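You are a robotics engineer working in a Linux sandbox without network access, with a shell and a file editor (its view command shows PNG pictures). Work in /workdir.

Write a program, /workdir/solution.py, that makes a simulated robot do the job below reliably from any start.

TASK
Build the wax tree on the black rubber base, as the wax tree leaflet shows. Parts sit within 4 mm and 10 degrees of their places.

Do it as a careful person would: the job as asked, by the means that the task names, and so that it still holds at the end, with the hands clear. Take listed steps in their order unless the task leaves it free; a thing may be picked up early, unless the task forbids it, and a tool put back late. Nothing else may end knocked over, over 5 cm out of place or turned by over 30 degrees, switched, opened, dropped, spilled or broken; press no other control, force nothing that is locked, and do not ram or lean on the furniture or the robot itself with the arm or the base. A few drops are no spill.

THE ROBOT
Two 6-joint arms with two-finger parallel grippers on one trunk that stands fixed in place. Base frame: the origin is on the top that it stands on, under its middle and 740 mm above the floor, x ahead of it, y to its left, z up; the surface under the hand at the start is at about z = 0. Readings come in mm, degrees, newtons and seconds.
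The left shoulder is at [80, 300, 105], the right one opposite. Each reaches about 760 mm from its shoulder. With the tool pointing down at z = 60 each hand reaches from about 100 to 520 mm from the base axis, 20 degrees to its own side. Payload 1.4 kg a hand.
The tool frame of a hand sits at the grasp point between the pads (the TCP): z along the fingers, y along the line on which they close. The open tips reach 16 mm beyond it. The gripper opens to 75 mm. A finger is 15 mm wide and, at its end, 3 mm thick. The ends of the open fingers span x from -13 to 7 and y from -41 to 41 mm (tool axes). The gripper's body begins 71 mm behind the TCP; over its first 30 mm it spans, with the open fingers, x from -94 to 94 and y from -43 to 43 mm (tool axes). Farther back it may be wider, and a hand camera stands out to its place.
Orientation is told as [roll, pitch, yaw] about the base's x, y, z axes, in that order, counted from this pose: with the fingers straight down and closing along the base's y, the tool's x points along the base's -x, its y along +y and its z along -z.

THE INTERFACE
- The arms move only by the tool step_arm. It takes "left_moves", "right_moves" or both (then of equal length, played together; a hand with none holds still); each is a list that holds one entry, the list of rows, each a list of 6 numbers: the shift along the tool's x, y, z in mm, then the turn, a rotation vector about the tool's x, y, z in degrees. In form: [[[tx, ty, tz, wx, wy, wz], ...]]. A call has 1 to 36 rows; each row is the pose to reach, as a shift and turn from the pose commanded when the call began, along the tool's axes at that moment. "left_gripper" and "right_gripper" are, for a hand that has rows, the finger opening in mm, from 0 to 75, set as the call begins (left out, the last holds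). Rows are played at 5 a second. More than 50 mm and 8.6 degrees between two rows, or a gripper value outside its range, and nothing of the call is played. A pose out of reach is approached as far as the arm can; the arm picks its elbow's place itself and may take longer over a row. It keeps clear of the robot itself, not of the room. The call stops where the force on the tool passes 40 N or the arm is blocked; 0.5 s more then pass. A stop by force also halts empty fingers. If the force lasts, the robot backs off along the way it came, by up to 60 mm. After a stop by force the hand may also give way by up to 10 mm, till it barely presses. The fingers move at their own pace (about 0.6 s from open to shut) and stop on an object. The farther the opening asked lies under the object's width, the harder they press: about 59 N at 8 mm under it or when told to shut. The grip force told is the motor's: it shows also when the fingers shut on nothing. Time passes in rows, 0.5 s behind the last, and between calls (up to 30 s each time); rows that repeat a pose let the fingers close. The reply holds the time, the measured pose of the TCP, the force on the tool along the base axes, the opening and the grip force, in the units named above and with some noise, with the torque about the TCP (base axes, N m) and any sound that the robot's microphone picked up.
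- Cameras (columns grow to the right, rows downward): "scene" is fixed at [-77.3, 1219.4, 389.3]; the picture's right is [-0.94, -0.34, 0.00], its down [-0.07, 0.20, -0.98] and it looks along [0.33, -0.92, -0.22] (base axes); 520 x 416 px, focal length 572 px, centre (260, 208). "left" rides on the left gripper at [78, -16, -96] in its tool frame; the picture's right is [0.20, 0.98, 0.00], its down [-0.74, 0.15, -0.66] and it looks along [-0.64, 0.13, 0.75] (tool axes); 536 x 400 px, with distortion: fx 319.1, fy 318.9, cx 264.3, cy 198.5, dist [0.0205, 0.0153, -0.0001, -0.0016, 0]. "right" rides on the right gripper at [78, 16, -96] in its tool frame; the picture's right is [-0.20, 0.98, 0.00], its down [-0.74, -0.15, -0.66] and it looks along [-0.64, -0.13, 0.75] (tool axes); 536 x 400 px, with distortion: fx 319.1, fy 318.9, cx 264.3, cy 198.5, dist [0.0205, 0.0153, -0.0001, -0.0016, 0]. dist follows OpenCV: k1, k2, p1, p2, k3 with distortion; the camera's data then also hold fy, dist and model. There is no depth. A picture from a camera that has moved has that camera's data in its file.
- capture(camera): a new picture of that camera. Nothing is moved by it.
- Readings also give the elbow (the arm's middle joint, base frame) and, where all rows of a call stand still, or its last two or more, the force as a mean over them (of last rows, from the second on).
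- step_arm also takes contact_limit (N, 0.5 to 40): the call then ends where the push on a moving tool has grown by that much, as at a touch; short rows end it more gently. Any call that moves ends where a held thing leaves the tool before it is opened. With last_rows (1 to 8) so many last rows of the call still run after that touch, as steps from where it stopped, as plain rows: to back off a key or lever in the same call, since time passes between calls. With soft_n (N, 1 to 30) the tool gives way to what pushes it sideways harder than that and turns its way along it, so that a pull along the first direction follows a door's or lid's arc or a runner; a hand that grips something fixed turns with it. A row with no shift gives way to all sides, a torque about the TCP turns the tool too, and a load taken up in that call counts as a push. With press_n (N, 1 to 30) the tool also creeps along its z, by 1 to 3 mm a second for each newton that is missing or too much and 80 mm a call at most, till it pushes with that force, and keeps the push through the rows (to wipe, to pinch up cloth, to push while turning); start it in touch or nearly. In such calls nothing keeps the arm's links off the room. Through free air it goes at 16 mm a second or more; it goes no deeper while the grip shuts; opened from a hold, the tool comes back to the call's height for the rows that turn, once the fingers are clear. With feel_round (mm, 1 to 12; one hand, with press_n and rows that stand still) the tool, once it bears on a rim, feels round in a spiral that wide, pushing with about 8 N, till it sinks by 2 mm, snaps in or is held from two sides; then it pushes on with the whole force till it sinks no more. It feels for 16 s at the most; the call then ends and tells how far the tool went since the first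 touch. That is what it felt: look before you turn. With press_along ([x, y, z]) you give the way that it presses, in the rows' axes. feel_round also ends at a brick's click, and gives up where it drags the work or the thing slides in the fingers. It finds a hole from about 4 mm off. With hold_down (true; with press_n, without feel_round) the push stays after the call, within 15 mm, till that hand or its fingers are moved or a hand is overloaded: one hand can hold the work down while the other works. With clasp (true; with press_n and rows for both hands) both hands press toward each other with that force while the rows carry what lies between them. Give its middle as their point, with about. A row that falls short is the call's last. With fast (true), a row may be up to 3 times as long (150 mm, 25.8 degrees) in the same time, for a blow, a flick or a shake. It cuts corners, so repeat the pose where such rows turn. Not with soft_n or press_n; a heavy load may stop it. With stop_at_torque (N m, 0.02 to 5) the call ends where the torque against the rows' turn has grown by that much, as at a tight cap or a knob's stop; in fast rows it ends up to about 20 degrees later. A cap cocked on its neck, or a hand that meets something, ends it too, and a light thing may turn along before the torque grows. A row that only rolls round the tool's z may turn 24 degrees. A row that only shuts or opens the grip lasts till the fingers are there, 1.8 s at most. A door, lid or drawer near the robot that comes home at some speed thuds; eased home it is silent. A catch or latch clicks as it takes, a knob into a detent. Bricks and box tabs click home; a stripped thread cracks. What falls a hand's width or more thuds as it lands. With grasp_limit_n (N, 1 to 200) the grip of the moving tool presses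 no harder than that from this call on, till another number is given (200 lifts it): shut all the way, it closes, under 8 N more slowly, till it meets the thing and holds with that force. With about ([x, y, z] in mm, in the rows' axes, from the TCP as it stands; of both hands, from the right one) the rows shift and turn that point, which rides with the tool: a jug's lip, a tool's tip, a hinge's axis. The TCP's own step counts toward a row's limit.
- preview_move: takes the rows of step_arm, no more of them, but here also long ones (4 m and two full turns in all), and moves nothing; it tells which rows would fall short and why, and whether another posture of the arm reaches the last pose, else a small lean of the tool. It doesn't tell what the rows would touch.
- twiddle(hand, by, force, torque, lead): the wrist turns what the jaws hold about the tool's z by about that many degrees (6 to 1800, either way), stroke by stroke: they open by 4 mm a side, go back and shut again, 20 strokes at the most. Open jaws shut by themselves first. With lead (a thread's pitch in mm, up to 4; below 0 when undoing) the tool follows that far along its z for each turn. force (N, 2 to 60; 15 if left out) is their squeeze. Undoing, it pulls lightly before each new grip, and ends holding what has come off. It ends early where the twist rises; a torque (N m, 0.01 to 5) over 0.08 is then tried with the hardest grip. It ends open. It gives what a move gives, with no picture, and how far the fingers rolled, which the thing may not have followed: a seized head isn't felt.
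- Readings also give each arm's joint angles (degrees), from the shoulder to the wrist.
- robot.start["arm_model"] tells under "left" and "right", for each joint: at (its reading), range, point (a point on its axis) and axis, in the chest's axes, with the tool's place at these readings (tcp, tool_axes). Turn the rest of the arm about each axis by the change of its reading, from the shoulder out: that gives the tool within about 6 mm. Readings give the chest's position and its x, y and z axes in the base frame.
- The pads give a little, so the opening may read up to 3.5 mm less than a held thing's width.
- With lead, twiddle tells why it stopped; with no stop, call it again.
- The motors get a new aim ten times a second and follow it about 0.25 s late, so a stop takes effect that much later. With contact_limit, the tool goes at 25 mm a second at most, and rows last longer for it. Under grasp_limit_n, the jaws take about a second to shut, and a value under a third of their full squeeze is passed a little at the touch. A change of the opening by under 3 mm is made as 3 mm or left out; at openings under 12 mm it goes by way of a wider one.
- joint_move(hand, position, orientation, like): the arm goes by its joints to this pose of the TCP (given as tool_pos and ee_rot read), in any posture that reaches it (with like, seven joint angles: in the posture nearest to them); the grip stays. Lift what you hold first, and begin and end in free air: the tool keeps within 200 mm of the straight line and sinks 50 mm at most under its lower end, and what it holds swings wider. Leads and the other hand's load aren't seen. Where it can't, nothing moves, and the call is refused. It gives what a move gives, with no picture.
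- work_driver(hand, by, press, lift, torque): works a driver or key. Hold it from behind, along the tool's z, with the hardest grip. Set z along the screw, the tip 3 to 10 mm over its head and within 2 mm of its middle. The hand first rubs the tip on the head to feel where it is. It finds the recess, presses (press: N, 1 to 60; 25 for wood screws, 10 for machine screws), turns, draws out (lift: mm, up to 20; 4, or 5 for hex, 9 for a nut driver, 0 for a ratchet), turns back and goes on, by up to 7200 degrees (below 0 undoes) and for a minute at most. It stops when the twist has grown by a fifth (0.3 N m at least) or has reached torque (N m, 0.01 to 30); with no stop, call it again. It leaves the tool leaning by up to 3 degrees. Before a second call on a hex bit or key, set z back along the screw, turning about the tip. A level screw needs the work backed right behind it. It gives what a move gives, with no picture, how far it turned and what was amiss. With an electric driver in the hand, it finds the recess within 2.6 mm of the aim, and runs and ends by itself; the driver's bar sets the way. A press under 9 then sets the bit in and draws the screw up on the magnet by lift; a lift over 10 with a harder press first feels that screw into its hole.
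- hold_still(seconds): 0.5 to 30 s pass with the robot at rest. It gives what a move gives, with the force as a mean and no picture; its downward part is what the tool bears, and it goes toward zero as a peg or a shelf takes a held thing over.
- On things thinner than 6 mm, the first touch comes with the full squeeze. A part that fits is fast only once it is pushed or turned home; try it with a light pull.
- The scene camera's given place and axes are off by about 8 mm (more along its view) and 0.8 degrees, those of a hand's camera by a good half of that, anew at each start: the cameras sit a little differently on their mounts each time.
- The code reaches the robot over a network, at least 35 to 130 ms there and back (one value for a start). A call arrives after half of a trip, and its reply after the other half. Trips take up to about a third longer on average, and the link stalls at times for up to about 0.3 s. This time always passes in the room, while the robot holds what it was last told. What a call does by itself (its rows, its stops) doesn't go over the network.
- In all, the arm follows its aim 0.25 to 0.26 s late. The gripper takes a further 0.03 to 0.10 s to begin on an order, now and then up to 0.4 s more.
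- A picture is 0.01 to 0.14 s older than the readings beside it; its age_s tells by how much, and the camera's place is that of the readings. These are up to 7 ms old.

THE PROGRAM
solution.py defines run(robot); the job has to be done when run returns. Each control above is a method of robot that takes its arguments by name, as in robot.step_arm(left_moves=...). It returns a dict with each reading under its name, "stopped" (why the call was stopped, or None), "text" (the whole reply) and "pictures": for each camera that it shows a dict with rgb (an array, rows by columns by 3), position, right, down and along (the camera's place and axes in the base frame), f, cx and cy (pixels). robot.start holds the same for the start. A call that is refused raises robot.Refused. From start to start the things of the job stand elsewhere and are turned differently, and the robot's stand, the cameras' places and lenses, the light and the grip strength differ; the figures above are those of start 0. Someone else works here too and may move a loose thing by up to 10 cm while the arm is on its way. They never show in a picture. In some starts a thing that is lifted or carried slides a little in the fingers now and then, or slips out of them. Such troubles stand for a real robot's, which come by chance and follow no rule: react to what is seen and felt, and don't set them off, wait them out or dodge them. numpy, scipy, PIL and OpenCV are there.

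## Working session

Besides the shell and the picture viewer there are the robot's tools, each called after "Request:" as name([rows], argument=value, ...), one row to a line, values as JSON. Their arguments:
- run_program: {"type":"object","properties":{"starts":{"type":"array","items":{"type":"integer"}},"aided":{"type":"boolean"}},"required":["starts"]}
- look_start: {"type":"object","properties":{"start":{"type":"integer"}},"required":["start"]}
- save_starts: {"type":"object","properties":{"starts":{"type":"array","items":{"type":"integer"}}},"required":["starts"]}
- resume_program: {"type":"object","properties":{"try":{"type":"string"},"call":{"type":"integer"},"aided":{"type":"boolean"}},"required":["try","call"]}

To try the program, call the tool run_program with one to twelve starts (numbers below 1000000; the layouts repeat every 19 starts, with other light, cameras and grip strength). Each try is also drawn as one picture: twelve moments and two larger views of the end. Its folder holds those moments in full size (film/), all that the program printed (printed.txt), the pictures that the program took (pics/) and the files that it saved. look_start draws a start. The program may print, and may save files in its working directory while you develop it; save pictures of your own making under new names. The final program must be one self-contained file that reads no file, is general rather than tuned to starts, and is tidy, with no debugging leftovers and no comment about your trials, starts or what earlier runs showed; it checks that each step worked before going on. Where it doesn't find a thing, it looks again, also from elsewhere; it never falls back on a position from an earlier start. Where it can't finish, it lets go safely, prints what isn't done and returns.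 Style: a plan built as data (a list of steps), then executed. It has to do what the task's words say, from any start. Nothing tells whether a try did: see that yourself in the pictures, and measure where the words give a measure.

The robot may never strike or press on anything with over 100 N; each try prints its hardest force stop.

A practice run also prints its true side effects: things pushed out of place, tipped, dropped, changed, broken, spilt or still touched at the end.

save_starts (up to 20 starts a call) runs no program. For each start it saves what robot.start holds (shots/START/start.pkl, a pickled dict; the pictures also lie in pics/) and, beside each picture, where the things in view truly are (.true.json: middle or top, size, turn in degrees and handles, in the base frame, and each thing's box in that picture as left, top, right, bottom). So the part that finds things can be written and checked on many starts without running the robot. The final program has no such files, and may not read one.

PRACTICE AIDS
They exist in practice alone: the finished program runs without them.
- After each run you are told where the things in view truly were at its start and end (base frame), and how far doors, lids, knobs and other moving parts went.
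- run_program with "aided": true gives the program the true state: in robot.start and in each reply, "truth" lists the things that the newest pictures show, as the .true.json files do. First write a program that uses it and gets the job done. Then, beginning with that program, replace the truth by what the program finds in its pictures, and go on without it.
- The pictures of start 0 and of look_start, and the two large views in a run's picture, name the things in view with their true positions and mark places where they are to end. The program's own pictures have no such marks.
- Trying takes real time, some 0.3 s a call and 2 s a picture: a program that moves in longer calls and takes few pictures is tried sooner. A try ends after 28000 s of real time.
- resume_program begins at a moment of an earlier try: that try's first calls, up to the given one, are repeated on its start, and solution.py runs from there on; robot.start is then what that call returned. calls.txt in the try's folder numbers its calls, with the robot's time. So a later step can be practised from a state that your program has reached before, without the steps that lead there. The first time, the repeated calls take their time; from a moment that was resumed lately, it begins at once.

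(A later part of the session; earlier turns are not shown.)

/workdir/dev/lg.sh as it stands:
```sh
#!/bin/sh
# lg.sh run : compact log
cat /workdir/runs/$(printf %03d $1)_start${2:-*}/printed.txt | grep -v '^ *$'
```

```bash
cd /workdir && grep -v '^\s*$' runs/080_start173/printed.txt | cut -c1-200 | head -200; cat dev/pk.sh dev/part.sh
```

```text
CHECKPOINT 766
TREE bu -0/0 | wh -1/0 | ri +2/0 +1/0 -1/1 -0/0 -0/0 | wh +0/0 | cr +0/0 +2/1 -1/0 +2/1 +2/2 | wh +1/0 | dr +2/2
choose cost 23  0.1 s
PICK 766 left drop(371.6,481.9,5.0 y89 l0.6 e8 m0) width 6 tilt -15
   !! 767 ["right joints allow a turn about the tool's z of: [100.0, -100.0]"]
      glide right [ 59. -28. 110.  84.   0.   0.] err [-0.07  0.05  0.08 -0.44  0.2  -0.72] [ 129. -184.  185.] F [ 0.1 -0.6 -0.1]
      glide right [  2. -45. 110.  86.  -2.   3.] err [ 0.8   0.02  0.1   0.13 -0.47  0.61] [ 157. -307.  215.] F [ 0.4  0.5 -0.3]
      glide right [ -0. -28. 110.  84.   0.   0.] err [ 0.09 -0.16  0.16  0.07 -0.1   0.19] [ 194. -309.  186.] F [-0.2 -0.5 -1.4]
   !! 770 ["left joints allow a turn about the tool's z of: [200.0, -40.0]"]
      glide left [ 33.  -1.  82.  83. -11. -68.] err [-0.13  0.24 -0.22  0.16  0.36 -0.45] [344. 396. 248.] F [-0.4 -0.6 -2. ]
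      glide left [ 41.  33.  70.  83.  -9. -46.] err [-0.21 -0.54  0.36 -0.51  0.17 -0.38] [373. 484. 104.] F [-2.6 -2.1 -0.5]
772 t990.6 look l dr1.00/30/1 dr1.00/29/2 dr1.00/29/0 dr1.00/30/3
      glide left [ 41.  37.  71.  81.  -9. -46.] err [-0.12  0.18 -0.35  0.01  0.13  0.14] [373. 484.  70.] F [-0.1  0.5 -1.1]
774 t992.7 look l dr0.97/37/2 dr0.97/36/3 dr0.97/37/3 dr1.00/37/2
      glide left [ 41.  38.  77.  75.  -9. -46.] err [-0.11 -0.16  0.14  0.1   0.17  0.21] [371. 482.  42.] F [-2.4 -1.6 -0.5]
776 t994.4 look l dr0.98/42/4 dr0.94/17/3 dr0.98/42/3
      error [ 1.98  0.77 -2.37  0.13 -0.29  0.09]
      nudge [ 0.    0.54 -0.   -0.31  0.   -0.91] got [ 0.02  0.85  0.02 -0.3   0.01 -1.48]
778 t996.1 look l dr0.81/43/4 dr0.98/45/1 dr0.98/44/3
      error [-0.6  -0.28  1.31  0.01 -0.31 -0.41]
      nudge [ 0.   -0.33  0.    0.    0.    0.83] got [ 0.13 -0.14 -0.01 -0.01 -0.    1.29]
780 t997.8 look l dr0.98/45/2 dr1.00/16/1 dr0.98/45/2
      grip (0,) 5.3 28.8
782 t1000.4 look l dr1.00/45/1 dr0.94/16/1 dr0.98/45/2
      glide left [ 41.  35.  69.  84.  -9. -46.] err [-0.01  0.31 -0.29  0.3  -0.04 -0.03] [370. 483.  92.] F [ 0.2  1.  -0.3]
784 t1003.0 look l dr0.97/31/1 dr1.00/31/1 dr1.00/32/1
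in hand [ 0.41 -0.42 -1.27  0.43 -0.15  0.12]
DROP forced
      glide left [  5. -20.  83.  62.   0.   0.] err [-0.09 -0.11  0.35 -0.98 -0.01  0.2 ] [347. 312. 345.] F [-0.2 -0.3 -1.1]
      glide left [-32.  16. 110.  73.  35.  -9.] err [ 0.19 -0.14  0.23 -0.22 -0.03 -0.13] [285. 257.  72.] F [-0.7  1.3 -1. ]
788 t1014.4 look l wh0.91/54/1 wh0.99/96/1 wh0.96/93/3 ba1.00/62/4 cr0.95/60/2 ri0.99/81/5 cr0.96/28/4 ri0.97/32/1 cr0.98/63/1 ri1.00/42/3 cr0.97/35/5 ri0.92/24/1 cr0.86/22/3
      glide left [-32.  20. 115.  63.  36.  -9.] err [ 0.01 -0.37  0.15 -0.07 -0.13 -0.25] [285. 256.  31.] F [-0.5  1.4 -0.7]
      grip (np.float64(8.6),) 8.7 0.1
      grip (np.float64(17.3),) 17.5 0.0
      glide left [-34.  19. 111.  70.  35. -12.] err [ 0.14  0.24  0.29 -0.02  0.07 -0.07] [282. 243.  50.] F [-0.2 -0.3 -0.5]
      glide left [-34.  16. 106.  77.  35. -12.] err [ 0.18 -0.45  0.51 -0.24  0.02  0.1 ] [280. 244.  85.] F [-1.7  0.7 -0.8]
794 t1022.7 look l wh0.91/74/3 wh0.96/98/0 wh0.90/93/4 ba1.00/67/2 dr0.94/18/6 cr1.00/58/1 ri0.95/74/3 cr0.91/23/3 ri1.00/34/0 cr0.98/44/1 ri0.91/37/3 cr0.97/33/1 ri0.88/17/2 cr0.84/25/2
      glide left [-27.  -4. 108.  80.   0.   0.] err [0.2  0.24 0.   0.02 0.43 0.12] [224. 207. 128.] F [ 0.9 -0.3 -0.1]
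796 t1026.5 look l wh0.97/36/2 wh0.96/73/2 ba1.00/52/1 st0.98/48/4 cr1.00/29/2 ri0.96/70/4 cr0.91/24/2 ri1.00/28/1 cr0.92/24/3 ri0.88/16/1
      glide left [ -4. -16. 105.  82.   4. -23.] err [ 0.13  0.04  0.1   0.03 -0.08 -0.06] [240. 269. 179.] F [-1.4  0.5 -1. ]
798 t1031.6 look l wh0.97/104/1 wh0.94/68/3 wh0.90/72/3 ba0.97/76/2 dr0.94/34/2 cr1.00/50/1 cr0.92/37/4 ri0.98/65/2 cr0.97/34/3 ri0.90/39/1 ri0.97/29/2 cr0.85/20/9 cr1.00/17/3 ri0.79/15/0 dr0.95/20/5 
      glide left [-14.  -4.  95.  82.   7. -48.] err [-0.39  0.4  -0.12 -0.14 -0.02  0.24] [292. 216. 178.] F [ 0.  -0.6 -0.1]
800 t1034.4 look l wh0.98/57/1 wh0.88/44/1 wh0.86/40/2 ba0.97/60/1 cr0.94/31/1 cr0.97/29/1 ri0.98/47/2 ri0.81/42/1 cr0.87/15/1 dr1.00/17/1 dr1.00/18/0 dr1.00/39/1~5
CHECKPOINT 800
TREE bu -0/0 | wh -0/0 | ri +2/0 +1/0 -1/1 -0/0 -0/0 | wh +0/0 | cr +0/0 +2/0 -1/0 +2/1 +2/2 | wh +1/0 | dr +2/2
choose cost 56 relay 6.1 s
PICK 800 left drop(296.8,260.0,22.5 y-66 l126.8 e2 m0) width 6.028465667300452 tilt 127
      glide left [-19.   3. 111.  65.   2.  48.] err [ 0.12 -0.14  0.38  0.02 -0.1   0.09] [304. 243.  81.] F [-1.6  0.9 -0.2]
802 t1046.2 look l ba0.65/51/1 dr1.00/40/4 le1.00/50/2 st0.98/60/2
      glide left [-19.   5. 117.  57.   1.  48.] err [-0.08 -0.04  0.23  0.25 -0.07  0.18] [302. 243.  49.] F [-0.9 -0.2 -0.7]
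804 t1048.1 look l ba0.72/50/1 dr0.88/48/2 le1.00/27/1 st1.00/27/0
      glide left [-19.   7. 122.  50.   1.  48.] err [-0.21  0.14 -0.07  0.4   0.13 -0.04] [304. 243.  20.] F [ 0.  -0.3 -0.6]
806 t1050.9 look l ba0.73/51/1 dr0.71/49/4
      error [ 2.82 -0.58 -2.2  -0.28 -0.55  0.01]
      nudge [ 0.    0.76  0.   -0.52  0.    0.42] got [ 0.02  0.54  0.02 -0.51  0.03  0.61]
808 t1052.6 look l dr0.82/51/2
      grip (0,) 5.3 26.5
810 t1054.7 look l dr*0.92/26/1
      glide left [-19.   3. 113.  63.   1.  49.] err [ 0.09  0.1  -0.03  0.06  0.01  0.04] [305. 243.  72.] F [ 0.1 -0.3  0.2]
812 t1057.2 look l ba0.65/49/1 dr*1.00/26/1 le1.00/45/2 st0.98/57/1
in hand [ 0.39 -0.2   0.54 -2.9  -1.07  1.29]
      glide left [-21.   4. 113.  76. -19.  42.] err [-0.02 -0.01 -0.19  0.07  0.39 -0.14] [229. 196.  86.] F [-0.7 -0.6 -1.1]
      glide left [-21.   9. 121.  80. -23.  52.] err [-0.18 -0.06  0.05  0.18  0.22 -0.08] [178. 206.  60.] F [ 0.6 -1.   0.5]
815 t1061.8 look l 
      glide left [-21.  15. 126.  70. -24.  52.] err [-0.18 -0.32  0.17 -0.26 -0.03 -0.17] [177. 205.  17.] F [-1.1 -0.2  0.2]
      grip (np.float64(8.6),) 8.4 0.2
      grip (np.float64(17.3),) 17.1 0.0
      glide left [-19.  14. 121.  77. -23.  54.] err [ 0.08  0.01  0.13 -0.16  0.23 -0.08] [189. 211.  40.] F [-0.2  0.  -0.5]
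      glide left [-19.  11. 116.  85. -23.  54.] err [ 0.11  0.04 -0.01  0.11  0.04  0.06] [189. 212.  75.] F [-0.9  0.2  0.4]
821 t1070.1 look l st0.98/46/2
      glide left [-49. -17. 119.  83.   0.   0.] err [ 0.16 -0.05  0.05 -0.26 -0.1   0.19] [136. 193. 128.] F [0.2 0.2 0.2]
823 t1074.2 look l ba0.83/24/0 st0.98/47/1 1.00/46/3 NEW ['drop(179.9,226.6,-1.8 y-5 l94.4 e1 m0)']
      glide left [-67.  -5. 109.  80.  -2. -19.] err [-0.02  0.23  0.31 -0.06 -0.07  0.17] [106. 113. 125.] F [-0.3 -0.3 -0.8]
825 t1077.4 look l st0.78/50/3 dr0.90/42/10
CHECKPOINT 825
TREE bu -0/0 | wh -0/0 | ri +2/0 +1/0 -1/1 -0/0 -0/0 | wh +0/0 | cr +0/0 +2/0 -1/0 +2/1 +2/2 | wh +1/0 | dr +2/2
choose cost 42  6.5 s
PICK 825 left drop(179.3,227.6,-0.8 y-10 l81.9 e2 m0) width 17 tilt 55
      glide left [-65.   0. 124.  77.  16.  34.] err [ 0.13 -0.04 -0.04 -0.15  0.14  0.06] [174. 199.  80.] F [0.  0.3 0.1]
827 t1089.0 look l dr1.00/62/7
      glide left [-65.   4. 129.  70.  16.  34.] err [ 0.07 -0.02  0.01  0.11  0.04 -0.17] [173. 200.  48.] F [-0.1  0.8 -0.2]
829 t1090.8 look l dr1.00/74/4
      glide left [-65.   7. 132.  62.  16.  34.] err [-0.01  0.36  0.14 -0.01  0.18  0.24] [174. 201.  18.] F [ 0.  -0.1 -0.3]
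831 t1093.3 look l dr0.98/91/2
      error [ 1.04 -2.95 -1.44 -0.89 -0.3   0.11]
      nudge [-0.1   0.54  0.   -0.5   0.    0.  ] got [-0.09  0.12  0.   -0.18  0.01  0.01]
833 t1094.4 look l dr1.00/91/3
      error [ 0.51 -1.75 -1.1  -0.94 -0.18  0.14]
      nudge [ 0.    0.44  0.   -0.3  -0.11  0.  ] got [-0.02  0.18 -0.11  0.09  0.    0.01]
835 t1095.5 look l dr1.00/91/3
      error [ 0.45 -1.61 -1.07 -1.21 -0.17  0.14]
      nudge [ 0.    0.43  0.   -0.28 -0.12  0.  ] got [ 0.03  0.17 -0.11  0.1   0.01 -0.  ]
837 t1096.6 look l dr0.99/91/2
      error [ 0.4  -1.52 -1.05 -1.4  -0.17  0.13]
      nudge [ 0.    0.42  0.   -0.27 -0.13  0.  ] got [-0.1   0.41 -0.28  0.27  0.01 -0.01]
839 t1097.7 look l dr0.99/91/1
      error [ 0.41 -1.51 -1.12 -1.71 -0.24  0.15]
      nudge [ 0.    1.07 -0.33  0.    0.   -0.59] got [ 0.09  0.48 -0.38  0.22  0.02 -0.48]
841 t1099.3 look l dr1.00/90/1
      grip (0,) 16.0 26.5
843 t1101.0 look l dr*1.00/68/3
      glide left [-65.   2. 125.  76.  17.  34.] err [ 0.19 -0.2   0.19 -0.14  0.09  0.26] [174. 200.  73.] F [-0.4  0.1 -0.5]
845 t1103.5 look l dr*1.00/68/2
in hand [-1.6   1.81  3.07  6.89  0.36  4.6 ]
      glide left [-65.  -2. 116.  73.  13.  27.] err [ 0.19 -0.06  0.18 -0.27 -0.15  0.03] [183. 149.  95.] F [-0.8  0.   0.1]
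      glide left [ 39. -19. 106.  76. -25.  34.] err [-0.    0.11 -0.19  0.07 -0.11  0.12] [250. 383. 194.] F [-0.8 -0.3 -0.8]
      glide left [ 39. -10. 102.  68. -50.  67.] err [ 0.02  0.11 -0.12 -0.04  0.15 -0.39] [333. 386. 214.] F [ 0.3  0.2 -0.8]
849 t1114.8 look l wh0.99/145/2 dr*0.97/69/3 dr1.00/51/13
      in seat [-0.73  3.15 51.35  1.15  1.02  0.38] sd [0.23 0.65 0.17] on [369.44 355.29 129.35  -0.06   0.09 -26.39]
      glide right [  0. -43. 110.  84.  -0.   0.] err [-0.02  0.02 -0.15 -0.08  0.18 -0.17] [ 169. -309.  215.] F [-0.2  0.2  1. ]
      glide right [ 68. -20.  83.  62.   0.   0.] err [ 0.27 -0.    0.25 -0.31  0.4   0.6 ] [160. -39. 338.] F [ 0.3 -0.5 -1.9]
      glide right [68. 20. 87. 33.  0.  0.] err [ 0.18 -0.13  0.11 -0.19 -0.2  -0.32] [239. 136. 121.] F [-0.5 -1.8 -0.1]
853 t1125.5 look l wh0.99/146/3 dr*0.96/70/2 dr1.00/51/6
      in seat [-0.62  3.18 51.34  1.59  1.14  0.14] sd [0.21 0.57 0.14] on [369.42 355.29 129.36  -0.05   0.09 -26.38]
854 t1125.5 look r ba0.91/58/1 wh0.94/68/2 wh0.96/47/0 wh0.79/45/2 dr0.93/28/1 ri0.84/39/4 ri0.74/29/2 cr1.00/27/1 cr1.00/20/0 ri0.93/15/1 ri1.00/18/1 dr*0.95/21/13 cr0.94/19/2 cr0.86/15/0
      in seat [-1.37  6.21 51.8   3.46  1.54 -0.15] sd [0.17 0.28 0.13] on [369.43 355.26 129.38  -0.06   0.09 -26.36]
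      glide left [ 40. -14. 116.  54. -53.  66.] err [-0.26 -0.07 -0.23  0.29  0.09 -0.42] [335. 381. 177.] F [-0.9 -0.1  0.7]
856 t1127.7 look l wh0.95/142/1 wh0.93/42/1 dr*0.96/68/10 cr0.96/45/11 dr1.00/59/3 cr0.98/50/2 cr1.00/45/2 cr1.00/33/3
      in seat [-3.2  -1.92 15.97  0.41 -1.05  0.3 ] sd [0.13 0.35 0.1 ] on [369.42 355.25 129.38  -0.04   0.11 -26.34]
857 t1127.7 look r ba0.93/57/1 wh0.91/70/1 wh0.96/48/0 wh0.86/44/1 dr0.90/21/1 ri0.83/37/2 ri0.79/29/1 cr1.00/27/1 cr1.00/21/1 dr*1.00/14/2 ri0.93/15/1 ri1.00/17/1 cr0.94/19/2 cr0.86/15/0
      in seat [-3.3  -1.51 16.01  0.62 -1.02  0.37] sd [0.12 0.28 0.1 ] on [369.42 355.25 129.39  -0.05   0.11 -26.34]
      error [ 0.85 10.74 -2.69  0.02 -0.84 -0.26]
      nudge [ 0.    0.67 -0.    0.    0.55  1.51] got [-0.13  0.72 -0.02  0.04  0.63  1.34]
859 t1129.7 look l wh0.92/131/2 wh0.96/54/1 dr*0.93/68/12 cr0.95/60/6 dr1.00/57/4 cr0.89/18/3 cr0.98/52/3 cr0.96/48/3 cr1.00/31/2
      in seat [-0.53 -0.18 11.5   1.39 -1.62  0.51] sd [0.12 0.33 0.09] on [369.41 355.25 129.39  -0.03   0.12 -26.34]
860 t1129.7 look r ba0.93/57/1 wh0.90/70/1 wh0.96/48/0 wh0.90/44/1 dr0.95/22/1 ri0.83/37/2 ri0.75/29/2 cr1.00/27/1 cr1.00/22/1 dr*0.93/15/1 ri0.93/15/1 ri1.00/17/1 cr0.94/18/1 cr0.92/15/0
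      in seat [-0.65  0.3  11.55  1.53 -1.59  0.52] sd [0.11 0.26 0.09] on [369.42 355.24 129.4   -0.04   0.12 -26.34]
      error [ 0.62 -0.64  0.17 -1.27 -0.44 -0.41]
      nudge [ 0.    0.    0.    0.   -0.09  0.  ] got [-0.02  0.01  0.01  0.01 -0.04 -0.  ]
862 t1131.1 look l wh0.92/131/2 wh0.93/54/1 dr*0.91/69/11 cr0.97/63/4 dr1.00/57/3 cr0.94/52/2 cr0.96/49/2 cr1.00/31/2
      in seat [-0.59  0.08 11.52  1.48 -1.58  1.14] sd [0.12 0.31 0.09] on [369.41 355.24 129.4   -0.03   0.14 -26.34]
863 t1131.1 look r ba0.93/57/1 wh0.93/70/1 wh0.96/48/0 wh0.86/44/1 dr0.91/22/1 ri0.83/37/3 ri0.72/28/1 cr1.00/27/1 cr1.00/22/1 dr*0.93/15/2 ri0.93/15/0 ri1.00/16/1 cr0.94/18/1 cr0.86/15/0
      in seat [-0.65  0.3  11.54  1.6  -1.57  1.12] sd [0.11 0.25 0.09] on [369.42 355.24 129.41  -0.03   0.14 -26.34]
      error [ 0.25 -0.86  0.1  -1.26 -0.47 -0.86]
      nudge [ 0.    0.    0.    0.   -0.09  0.  ] got [-0.13 -0.01  0.04 -0.05  0.02 -0.02]
865 t1132.7 look l wh0.90/135/2 wh0.96/54/2 dr*0.93/69/11 cr0.97/63/3 dr1.00/57/3 cr0.94/17/3 cr0.98/54/2 cr0.96/49/2 cr1.00/31/2
      in seat [-0.58  0.01 11.5   1.58 -1.65  1.55] sd [0.11 0.3  0.09] on [369.42 355.23 129.4   -0.02   0.15 -26.34]
866 t1132.7 look r ba0.91/57/1 wh0.93/71/1 wh0.96/46/0 wh0.86/44/1 dr0.95/22/1 ri0.88/36/2 ri0.77/26/1 cr1.00/27/1 cr1.00/22/1 dr*0.93/15/2 ri0.93/15/1 ri1.00/16/1 cr0.94/18/1 cr0.92/15/0
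      in seat [-0.65  0.3  11.53  1.67 -1.64  1.53] sd [0.1  0.24 0.08] on [369.42 355.23 129.41  -0.03   0.15 -26.34]
      error [-0.1  -0.99  0.04 -1.31 -0.45 -1.17]
      nudge [ 0.   0.   0.   0.   0.  -0.2] got [ 0.07  0.   -0.02  0.06  0.01 -0.37]
868 t1134.3 look l wh0.90/134/2 wh0.95/56/2 dr*0.85/68/10 cr1.00/62/3 dr1.00/57/3 cr0.98/52/2 cr1.00/47/2 cr1.00/33/1
      in seat [-1.01  0.07 11.48  1.57 -1.3   2.11] sd [0.11 0.29 0.08] on [369.42 355.23 129.41  -0.02   0.16 -26.34]
869 t1134.3 look r ba0.91/57/1 wh0.93/71/1 wh0.98/47/0 wh0.90/44/1 dr0.91/22/1 ri0.82/36/1 ri0.82/26/1 cr1.00/27/1 cr1.00/22/1 dr*0.93/15/2 ri0.93/15/1 ri1.00/16/1 cr0.94/18/1 cr0.86/15/0
      in seat [-1.05  0.18 11.49  1.65 -1.29  2.08] sd [0.1  0.24 0.08] on [369.43 355.23 129.41  -0.03   0.16 -26.35]
      error [ 0.34  0.39  0.02 -1.09 -0.6  -1.59]
      nudge [0.   0.   0.   0.   0.   0.13] got [ 0.09  0.01 -0.   -0.   -0.01  0.08]
871 t1135.7 look l wh0.96/128/2 wh0.95/57/1 dr*0.88/69/10 cr0.97/61/2 dr0.98/57/3 cr1.00/52/1 cr0.96/49/2 cr1.00/33/1
      in seat [-0.91  0.01 11.46  1.61 -1.38  2.41] sd [0.1  0.29 0.08] on [369.42 355.23 129.41  -0.02   0.16 -26.35]
872 t1135.7 look r ba0.93/57/1 wh0.92/72/1 wh0.96/47/0 wh0.86/44/1 dr0.91/22/1 ri0.82/36/2 ri0.75/26/1 cr1.00/27/1 cr1.00/22/1 dr*1.00/15/2 ri0.93/15/1 ri1.00/16/1 cr0.94/18/1 cr0.87/16/1
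      in seat [-0.97  0.21 11.48  1.69 -1.37  2.39] sd [0.09 0.22 0.08] on [369.43 355.23 129.42  -0.02   0.16 -26.35]
      error [-0.11 -0.02 -0.04 -1.12 -0.55 -1.83]
      nudge [0.   1.51 0.   0.   0.   0.  ] got [ 0.04  1.51  0.08 -0.1  -0.01 -0.01]
      SINK 6.7 [ 0.04  1.51  0.08 -0.1  -0.01 -0.01] F [ 0.7 -1.1 -0.5]
874 t1137.7 look l wh0.99/124/1 wh0.96/92/1 dr*0.95/56/2 cr1.00/84/2 dr0.98/57/5 cr1.00/36/1 cr0.95/59/2 cr1.00/47/1 cr1.00/33/3
      in seat [ 0.17 -0.21  4.28  1.44  0.34  2.4 ] sd [0.2  0.53 0.17] on [369.29 355.38 129.35   0.37   0.25 -26.26]
875 t1137.7 look r ba0.93/57/0 wh0.93/69/2 wh0.96/47/0 wh0.88/43/1 dr0.85/20/3 ri0.84/39/1 ri0.82/26/1 cr1.00/28/1 cr1.00/22/1 dr*0.77/13/1 ri0.92/14/1 ri1.00/17/1 cr0.94/19/1 cr0.92/15/0
      in seat [0.21 0.08 4.31 1.96 0.32 2.15] sd [0.18 0.33 0.16] on [369.37 355.07 129.43   0.24   0.23 -26.09]
      grip (np.float64(19.3),) 19.0 0.0
      grip (np.float64(28.0),) 28.1 0.1
878 t1140.3 look l wh0.95/135/1 wh0.96/91/2 dr0.91/68/5 cr0.97/80/2 dr0.98/57/3 cr1.00/36/1 cr0.95/58/2 cr1.00/47/1 cr1.00/34/3
      in seat [ 0.13  0.38 -0.5   3.62 -0.85  7.6 ] sd [0.2  0.57 0.21] on [369.25 355.33 129.38   0.26   0.37 -26.14]
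879 t1140.3 look r ba0.91/57/0 wh0.94/65/2 wh0.96/47/0 wh0.90/43/1 dr0.90/21/1 ri0.84/39/1 ri0.83/27/1 cr1.00/28/2 cr1.00/23/1 ri0.93/14/1 ri1.00/16/1 cr1.00/19/1 cr0.92/15/0
      in seat [ 0.16  0.23 -0.42  3.55 -0.92  7.65] sd [0.19 0.49 0.19] on [369.36 355.14 129.44   0.14   0.22 -26.19]
      glide left [ 40. -11. 104.  66. -52.  67.] err [-0.12 -0.12  0.13 -0.02  0.03 -0.21] [336. 384. 216.] F [-1.  -0.1 -0.8]
881 t1143.0 look l wh0.99/94/0 dr1.00/56/3 dr0.96/47/6
      in seat [ 0.15  0.08 -0.22  4.86 -0.1   8.68] sd [0.16 0.47 0.15] on [369.5  355.21 129.44   0.12   0.22 -26.12]
882 t1143.0 look r ba0.93/57/0 wh0.94/66/1 wh0.96/47/0 wh0.88/43/1 dr0.90/20/1 ri0.76/39/1 ri0.76/27/1 cr1.00/26/1 cr1.00/22/1 dr0.93/14/1 ri1.00/14/1 ri1.00/16/1 cr0.94/18/1 cr0.87/16/1
      in seat [ 0.13  0.14 -0.22  5.79  0.03  8.66] sd [0.16 0.37 0.13] on [369.39 355.19 129.47   0.02   0.15 -26.11]
CHECKPOINT 882
TREE bu -0/0 | wh -1/0 | ri +2/0 +1/0 -1/1 -0/0 -0/0 | wh +0/0 | cr +0/0 +2/0 -1/0 +2/0 +2/1 | wh +2/0 | dr +0/0 +9/6
choose cost 22  0.0 s
PICK 882 left drop(325.4,482.3,5.0 y90 l0.4 e11 m0) width 6 tilt -15
      glide left [ 39. -13. 100.  65. -42.  53.] err [-0.16 -0.07 -0.05 -0.58 -0.   -0.41] [330. 405. 232.] F [-0.8 -0.7  0.2]
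      glide left [ 45.  29.  77.  84.  -8. -42.] err [-0.08 -0.17  0.09 -0.05  0.11 -0.22] [327. 486. 103.] F [-1.  -1.  -0.5]
885 t1151.8 look l dr0.90/31/2 dr0.97/29/2
      glide left [ 45.  29.  84.  78.  -8. -42.] err [ 0.06 -0.25  0.03  0.26 -0.03 -0.07] [324. 484.  72.] F [-0.6 -0.5 -0.2]
887 t1153.8 look l dr0.95/37/4 dr0.94/35/2
      glide left [ 45.  31.  88.  72.  -8. -42.] err [-0.04 -0.25  0.07  0.26 -0.07  0.  ] [324. 483.  43.] F [0.1 0.8 0.5]
889 t1155.4 look l 0.86/44/82 dr0.86/44/8 dr0.98/42/1
      error [ 1.01  1.09 -2.86  0.93  1.5   1.17]
      nudge [ 0.    0.56  0.    0.24  0.78 -4.  ] got [-0.1   1.02 -0.02  0.39  0.9  -4.2 ]
891 t1157.1 look l 0.81/41/28 dr0.81/41/6 dr0.96/45/2
      error [ 1.85  0.15  1.24  0.65 -1.04 -1.08]
      nudge [ 0.   -0.35 -0.   -0.75 -0.92  3.37] got [ 0.09 -0.49  0.02 -0.72 -0.82  3.31]
893 t1158.8 look l dr0.63/43/14 dr0.95/44/4
      error [-0.33 -0.06 -0.87  1.26  0.49  0.41]
      nudge [0.   0.23 0.   0.   0.12 0.  ] got [ 0.02  0.36 -0.04  0.01  0.02 -0.01]
895 t1160.0 look l dr0.67/45/6 dr0.93/45/2
      error [-0.3  -0.39  0.36  1.35  0.77  0.52]
      nudge [ 0.    0.    0.    0.17  0.   -0.59] got [-0.   -0.01  0.03  0.35 -0.02 -0.6 ]
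897 t1161.1 look l dr0.98/43/1
      error [0.56 0.75 0.2  1.5  0.53 0.32]
      nudge [ 0.    0.    0.    0.    0.36 -1.61] got [-0.03 -0.01  0.01 -0.    0.5  -1.9 ]
899 t1162.8 look l dr0.66/44/5 dr1.00/44/1
      error [-0.01 -0.27  0.58  1.4   0.3  -0.27]
      nudge [ 0.   -0.17  0.    0.    0.    0.  ] got [-0.1  -0.26  0.02  0.   -0.01  0.02]
901 t1163.9 look l dr0.73/45/7 dr1.00/44/0
      error [-0.08 -0.28 -0.33  1.62  0.48 -0.28]
      nudge [0.   0.   0.   0.   0.   0.11] got [-0.01  0.   -0.   -0.   -0.01 -0.01]
#!/bin/sh
# pk.sh run start [from [to]]: picks and troubles
grep -E '^[0-9]+ t|Trying|SWEEP|PICK|DROP |choose|moved|Not done' /workdir/runs/$(printf %03d $1)_start$2/printed.txt | sed -E 's/(width [0-9]+)\.[0-9]*/\1/' | cut -c1-125 | awk -v a=${3:-0} -v b=${4:-99999} '/^[0-9]+ t/{n=$1;next} /^PICK/{n=$2} n<a||n>b{next} /^choose/{c=$3" "$4;next} {print (/^PICK/?"":n" ")$0" "c; c=""}'
#!/bin/sh
# part.sh run start from to [width]
/workdir/dev/lg.sh $1 $2 | awk -v a=$3 -v b=$4 '/^[0-9]+ t/{n=$1} /^CHECKPOINT/{n=$2} n>=a&&n<=b' | cut -c1-${5:-170}
```

View /workdir/runs/080_start173/film.png

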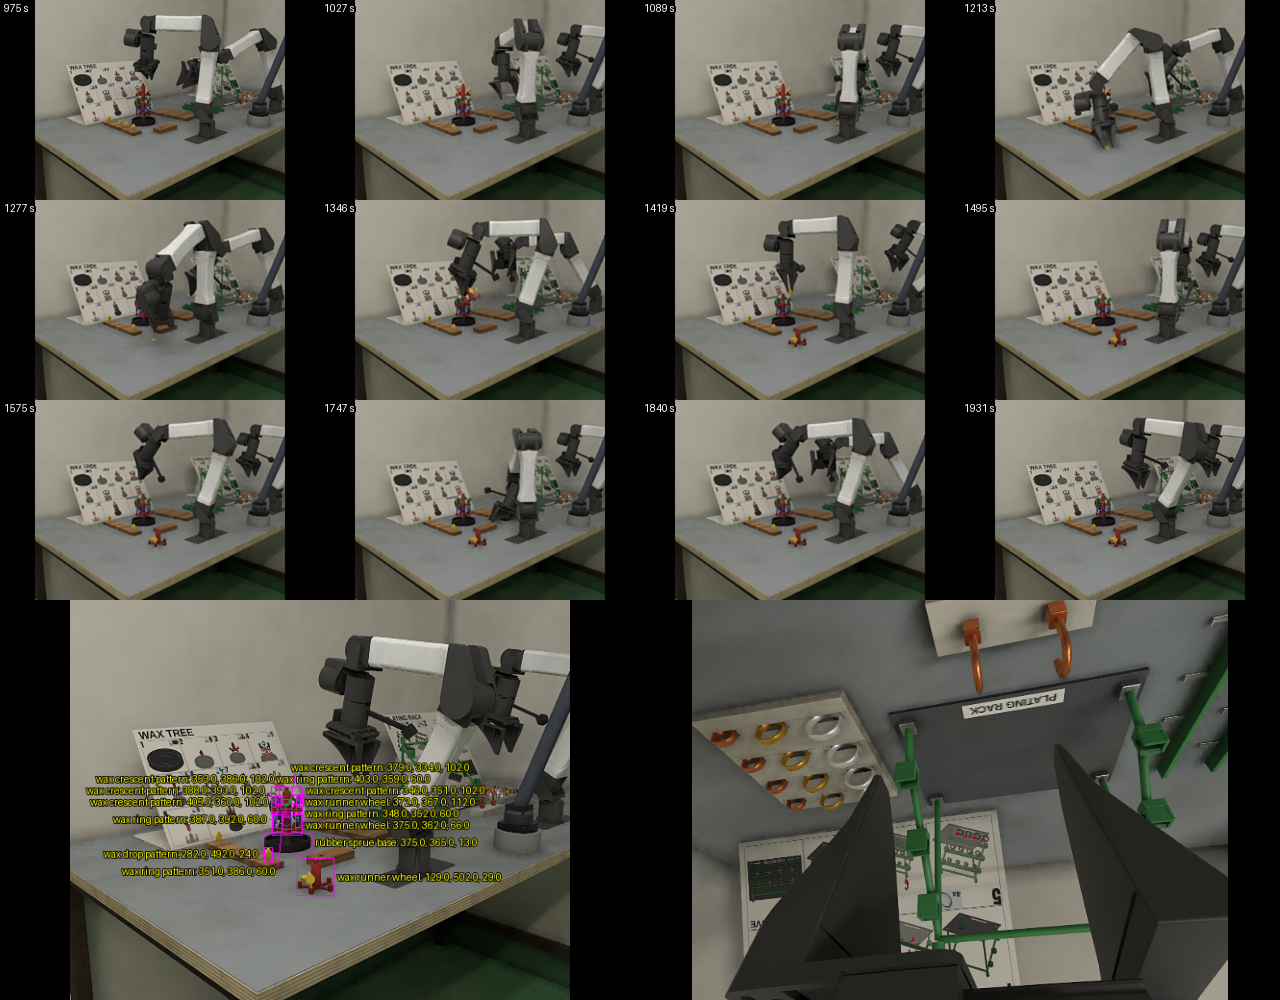

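```bash
cd /workdir && sh dev/pk.sh 80 173 | head -100
```

```text
PICK 766 left drop(371.6,481.9,5.0 y89 l0.6 e8 m0) width 6 tilt -15 23 0.1
784 DROP forced 
PICK 800 left drop(296.8,260.0,22.5 y-66 l126.8 e2 m0) width 6 tilt 127 56 relay
PICK 825 left drop(179.3,227.6,-0.8 y-10 l81.9 e2 m0) width 17 tilt 55 42 6.5
PICK 882 left drop(325.4,482.3,5.0 y90 l0.4 e11 m0) width 6 tilt -15 22 0.0
909 DROP forced 
PICK 923 left drop(94.5,565.7,-0.7 y63 l85.1 e2 m0) width 17 tilt 57 47 5.7
943 Trying again: the drop sits badly in the hand. 
PICK 957 left drop(180.7,472.1,0.4 y-116 l84.6 e4 m0) width 17 tilt 57 46 5.7
975 Trying again: the drop sits badly in the hand. 
PICK 988 left drop(179.6,472.8,0.4 y-116 l84.1 e4 m0) width 17 tilt 57 45 5.6
1033 Trying again: the left hand does not come to rest at its goal. 
PICK 1059 left drop(98.8,481.0,5.0 y110 l0.2 e2 m0) width 17 tilt 25 31 0.1
1079 Trying again: the wheel is not where it should be. 
1100 Trying again: the wheel is not where it should be. 
1113 Trying again: the wheel is not where it should be. 
PICK 1137 left drop(146.2,98.8,-0.5 y-70 l89.4 e2 m0) width 17 tilt 62 51 8.2
1155 Trying again: the drop sits badly in the hand. 
PICK 1169 left drop(287.4,283.9,1.3 y173 l82.3 e4 m0) width 17 tilt 55 44 6.4
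1189 Trying again: the wheel is not where it should be. 
1199 Trying again: the wheel is not where it should be. 
1222 Trying again: the wheel is not where it should be. 
PICK 1248 left drop(283.4,273.8,1.6 y32 l79.8 e2 m0) width 17 tilt 56 43 6.5
1269 Trying again: the drop sits badly in the hand. 
PICK 1283 left drop(297.0,280.2,0.9 y-27 l85.5 e3 m0) width 17 tilt 57 47 6.4
1295 Trying again: the drop sits badly in the hand. 
PICK 1308 left drop(297.0,280.9,1.4 y-28 l86.3 e3 m0) width 17 tilt 59 48 6.5
1320 Trying again: the drop sits badly in the hand. 
PICK 1333 left drop(296.8,281.1,1.8 y-28 l87.2 e3 m0) width 17 tilt 60 48 6.4
1355 Trying again: the wheel is not where it should be. 
1368 Trying again: the wheel is not where it should be. 
1389 Trying again: the wheel is not where it should be. 
1409 Not done ['set the drops into the third wheel', 'set the star on top'] 
```

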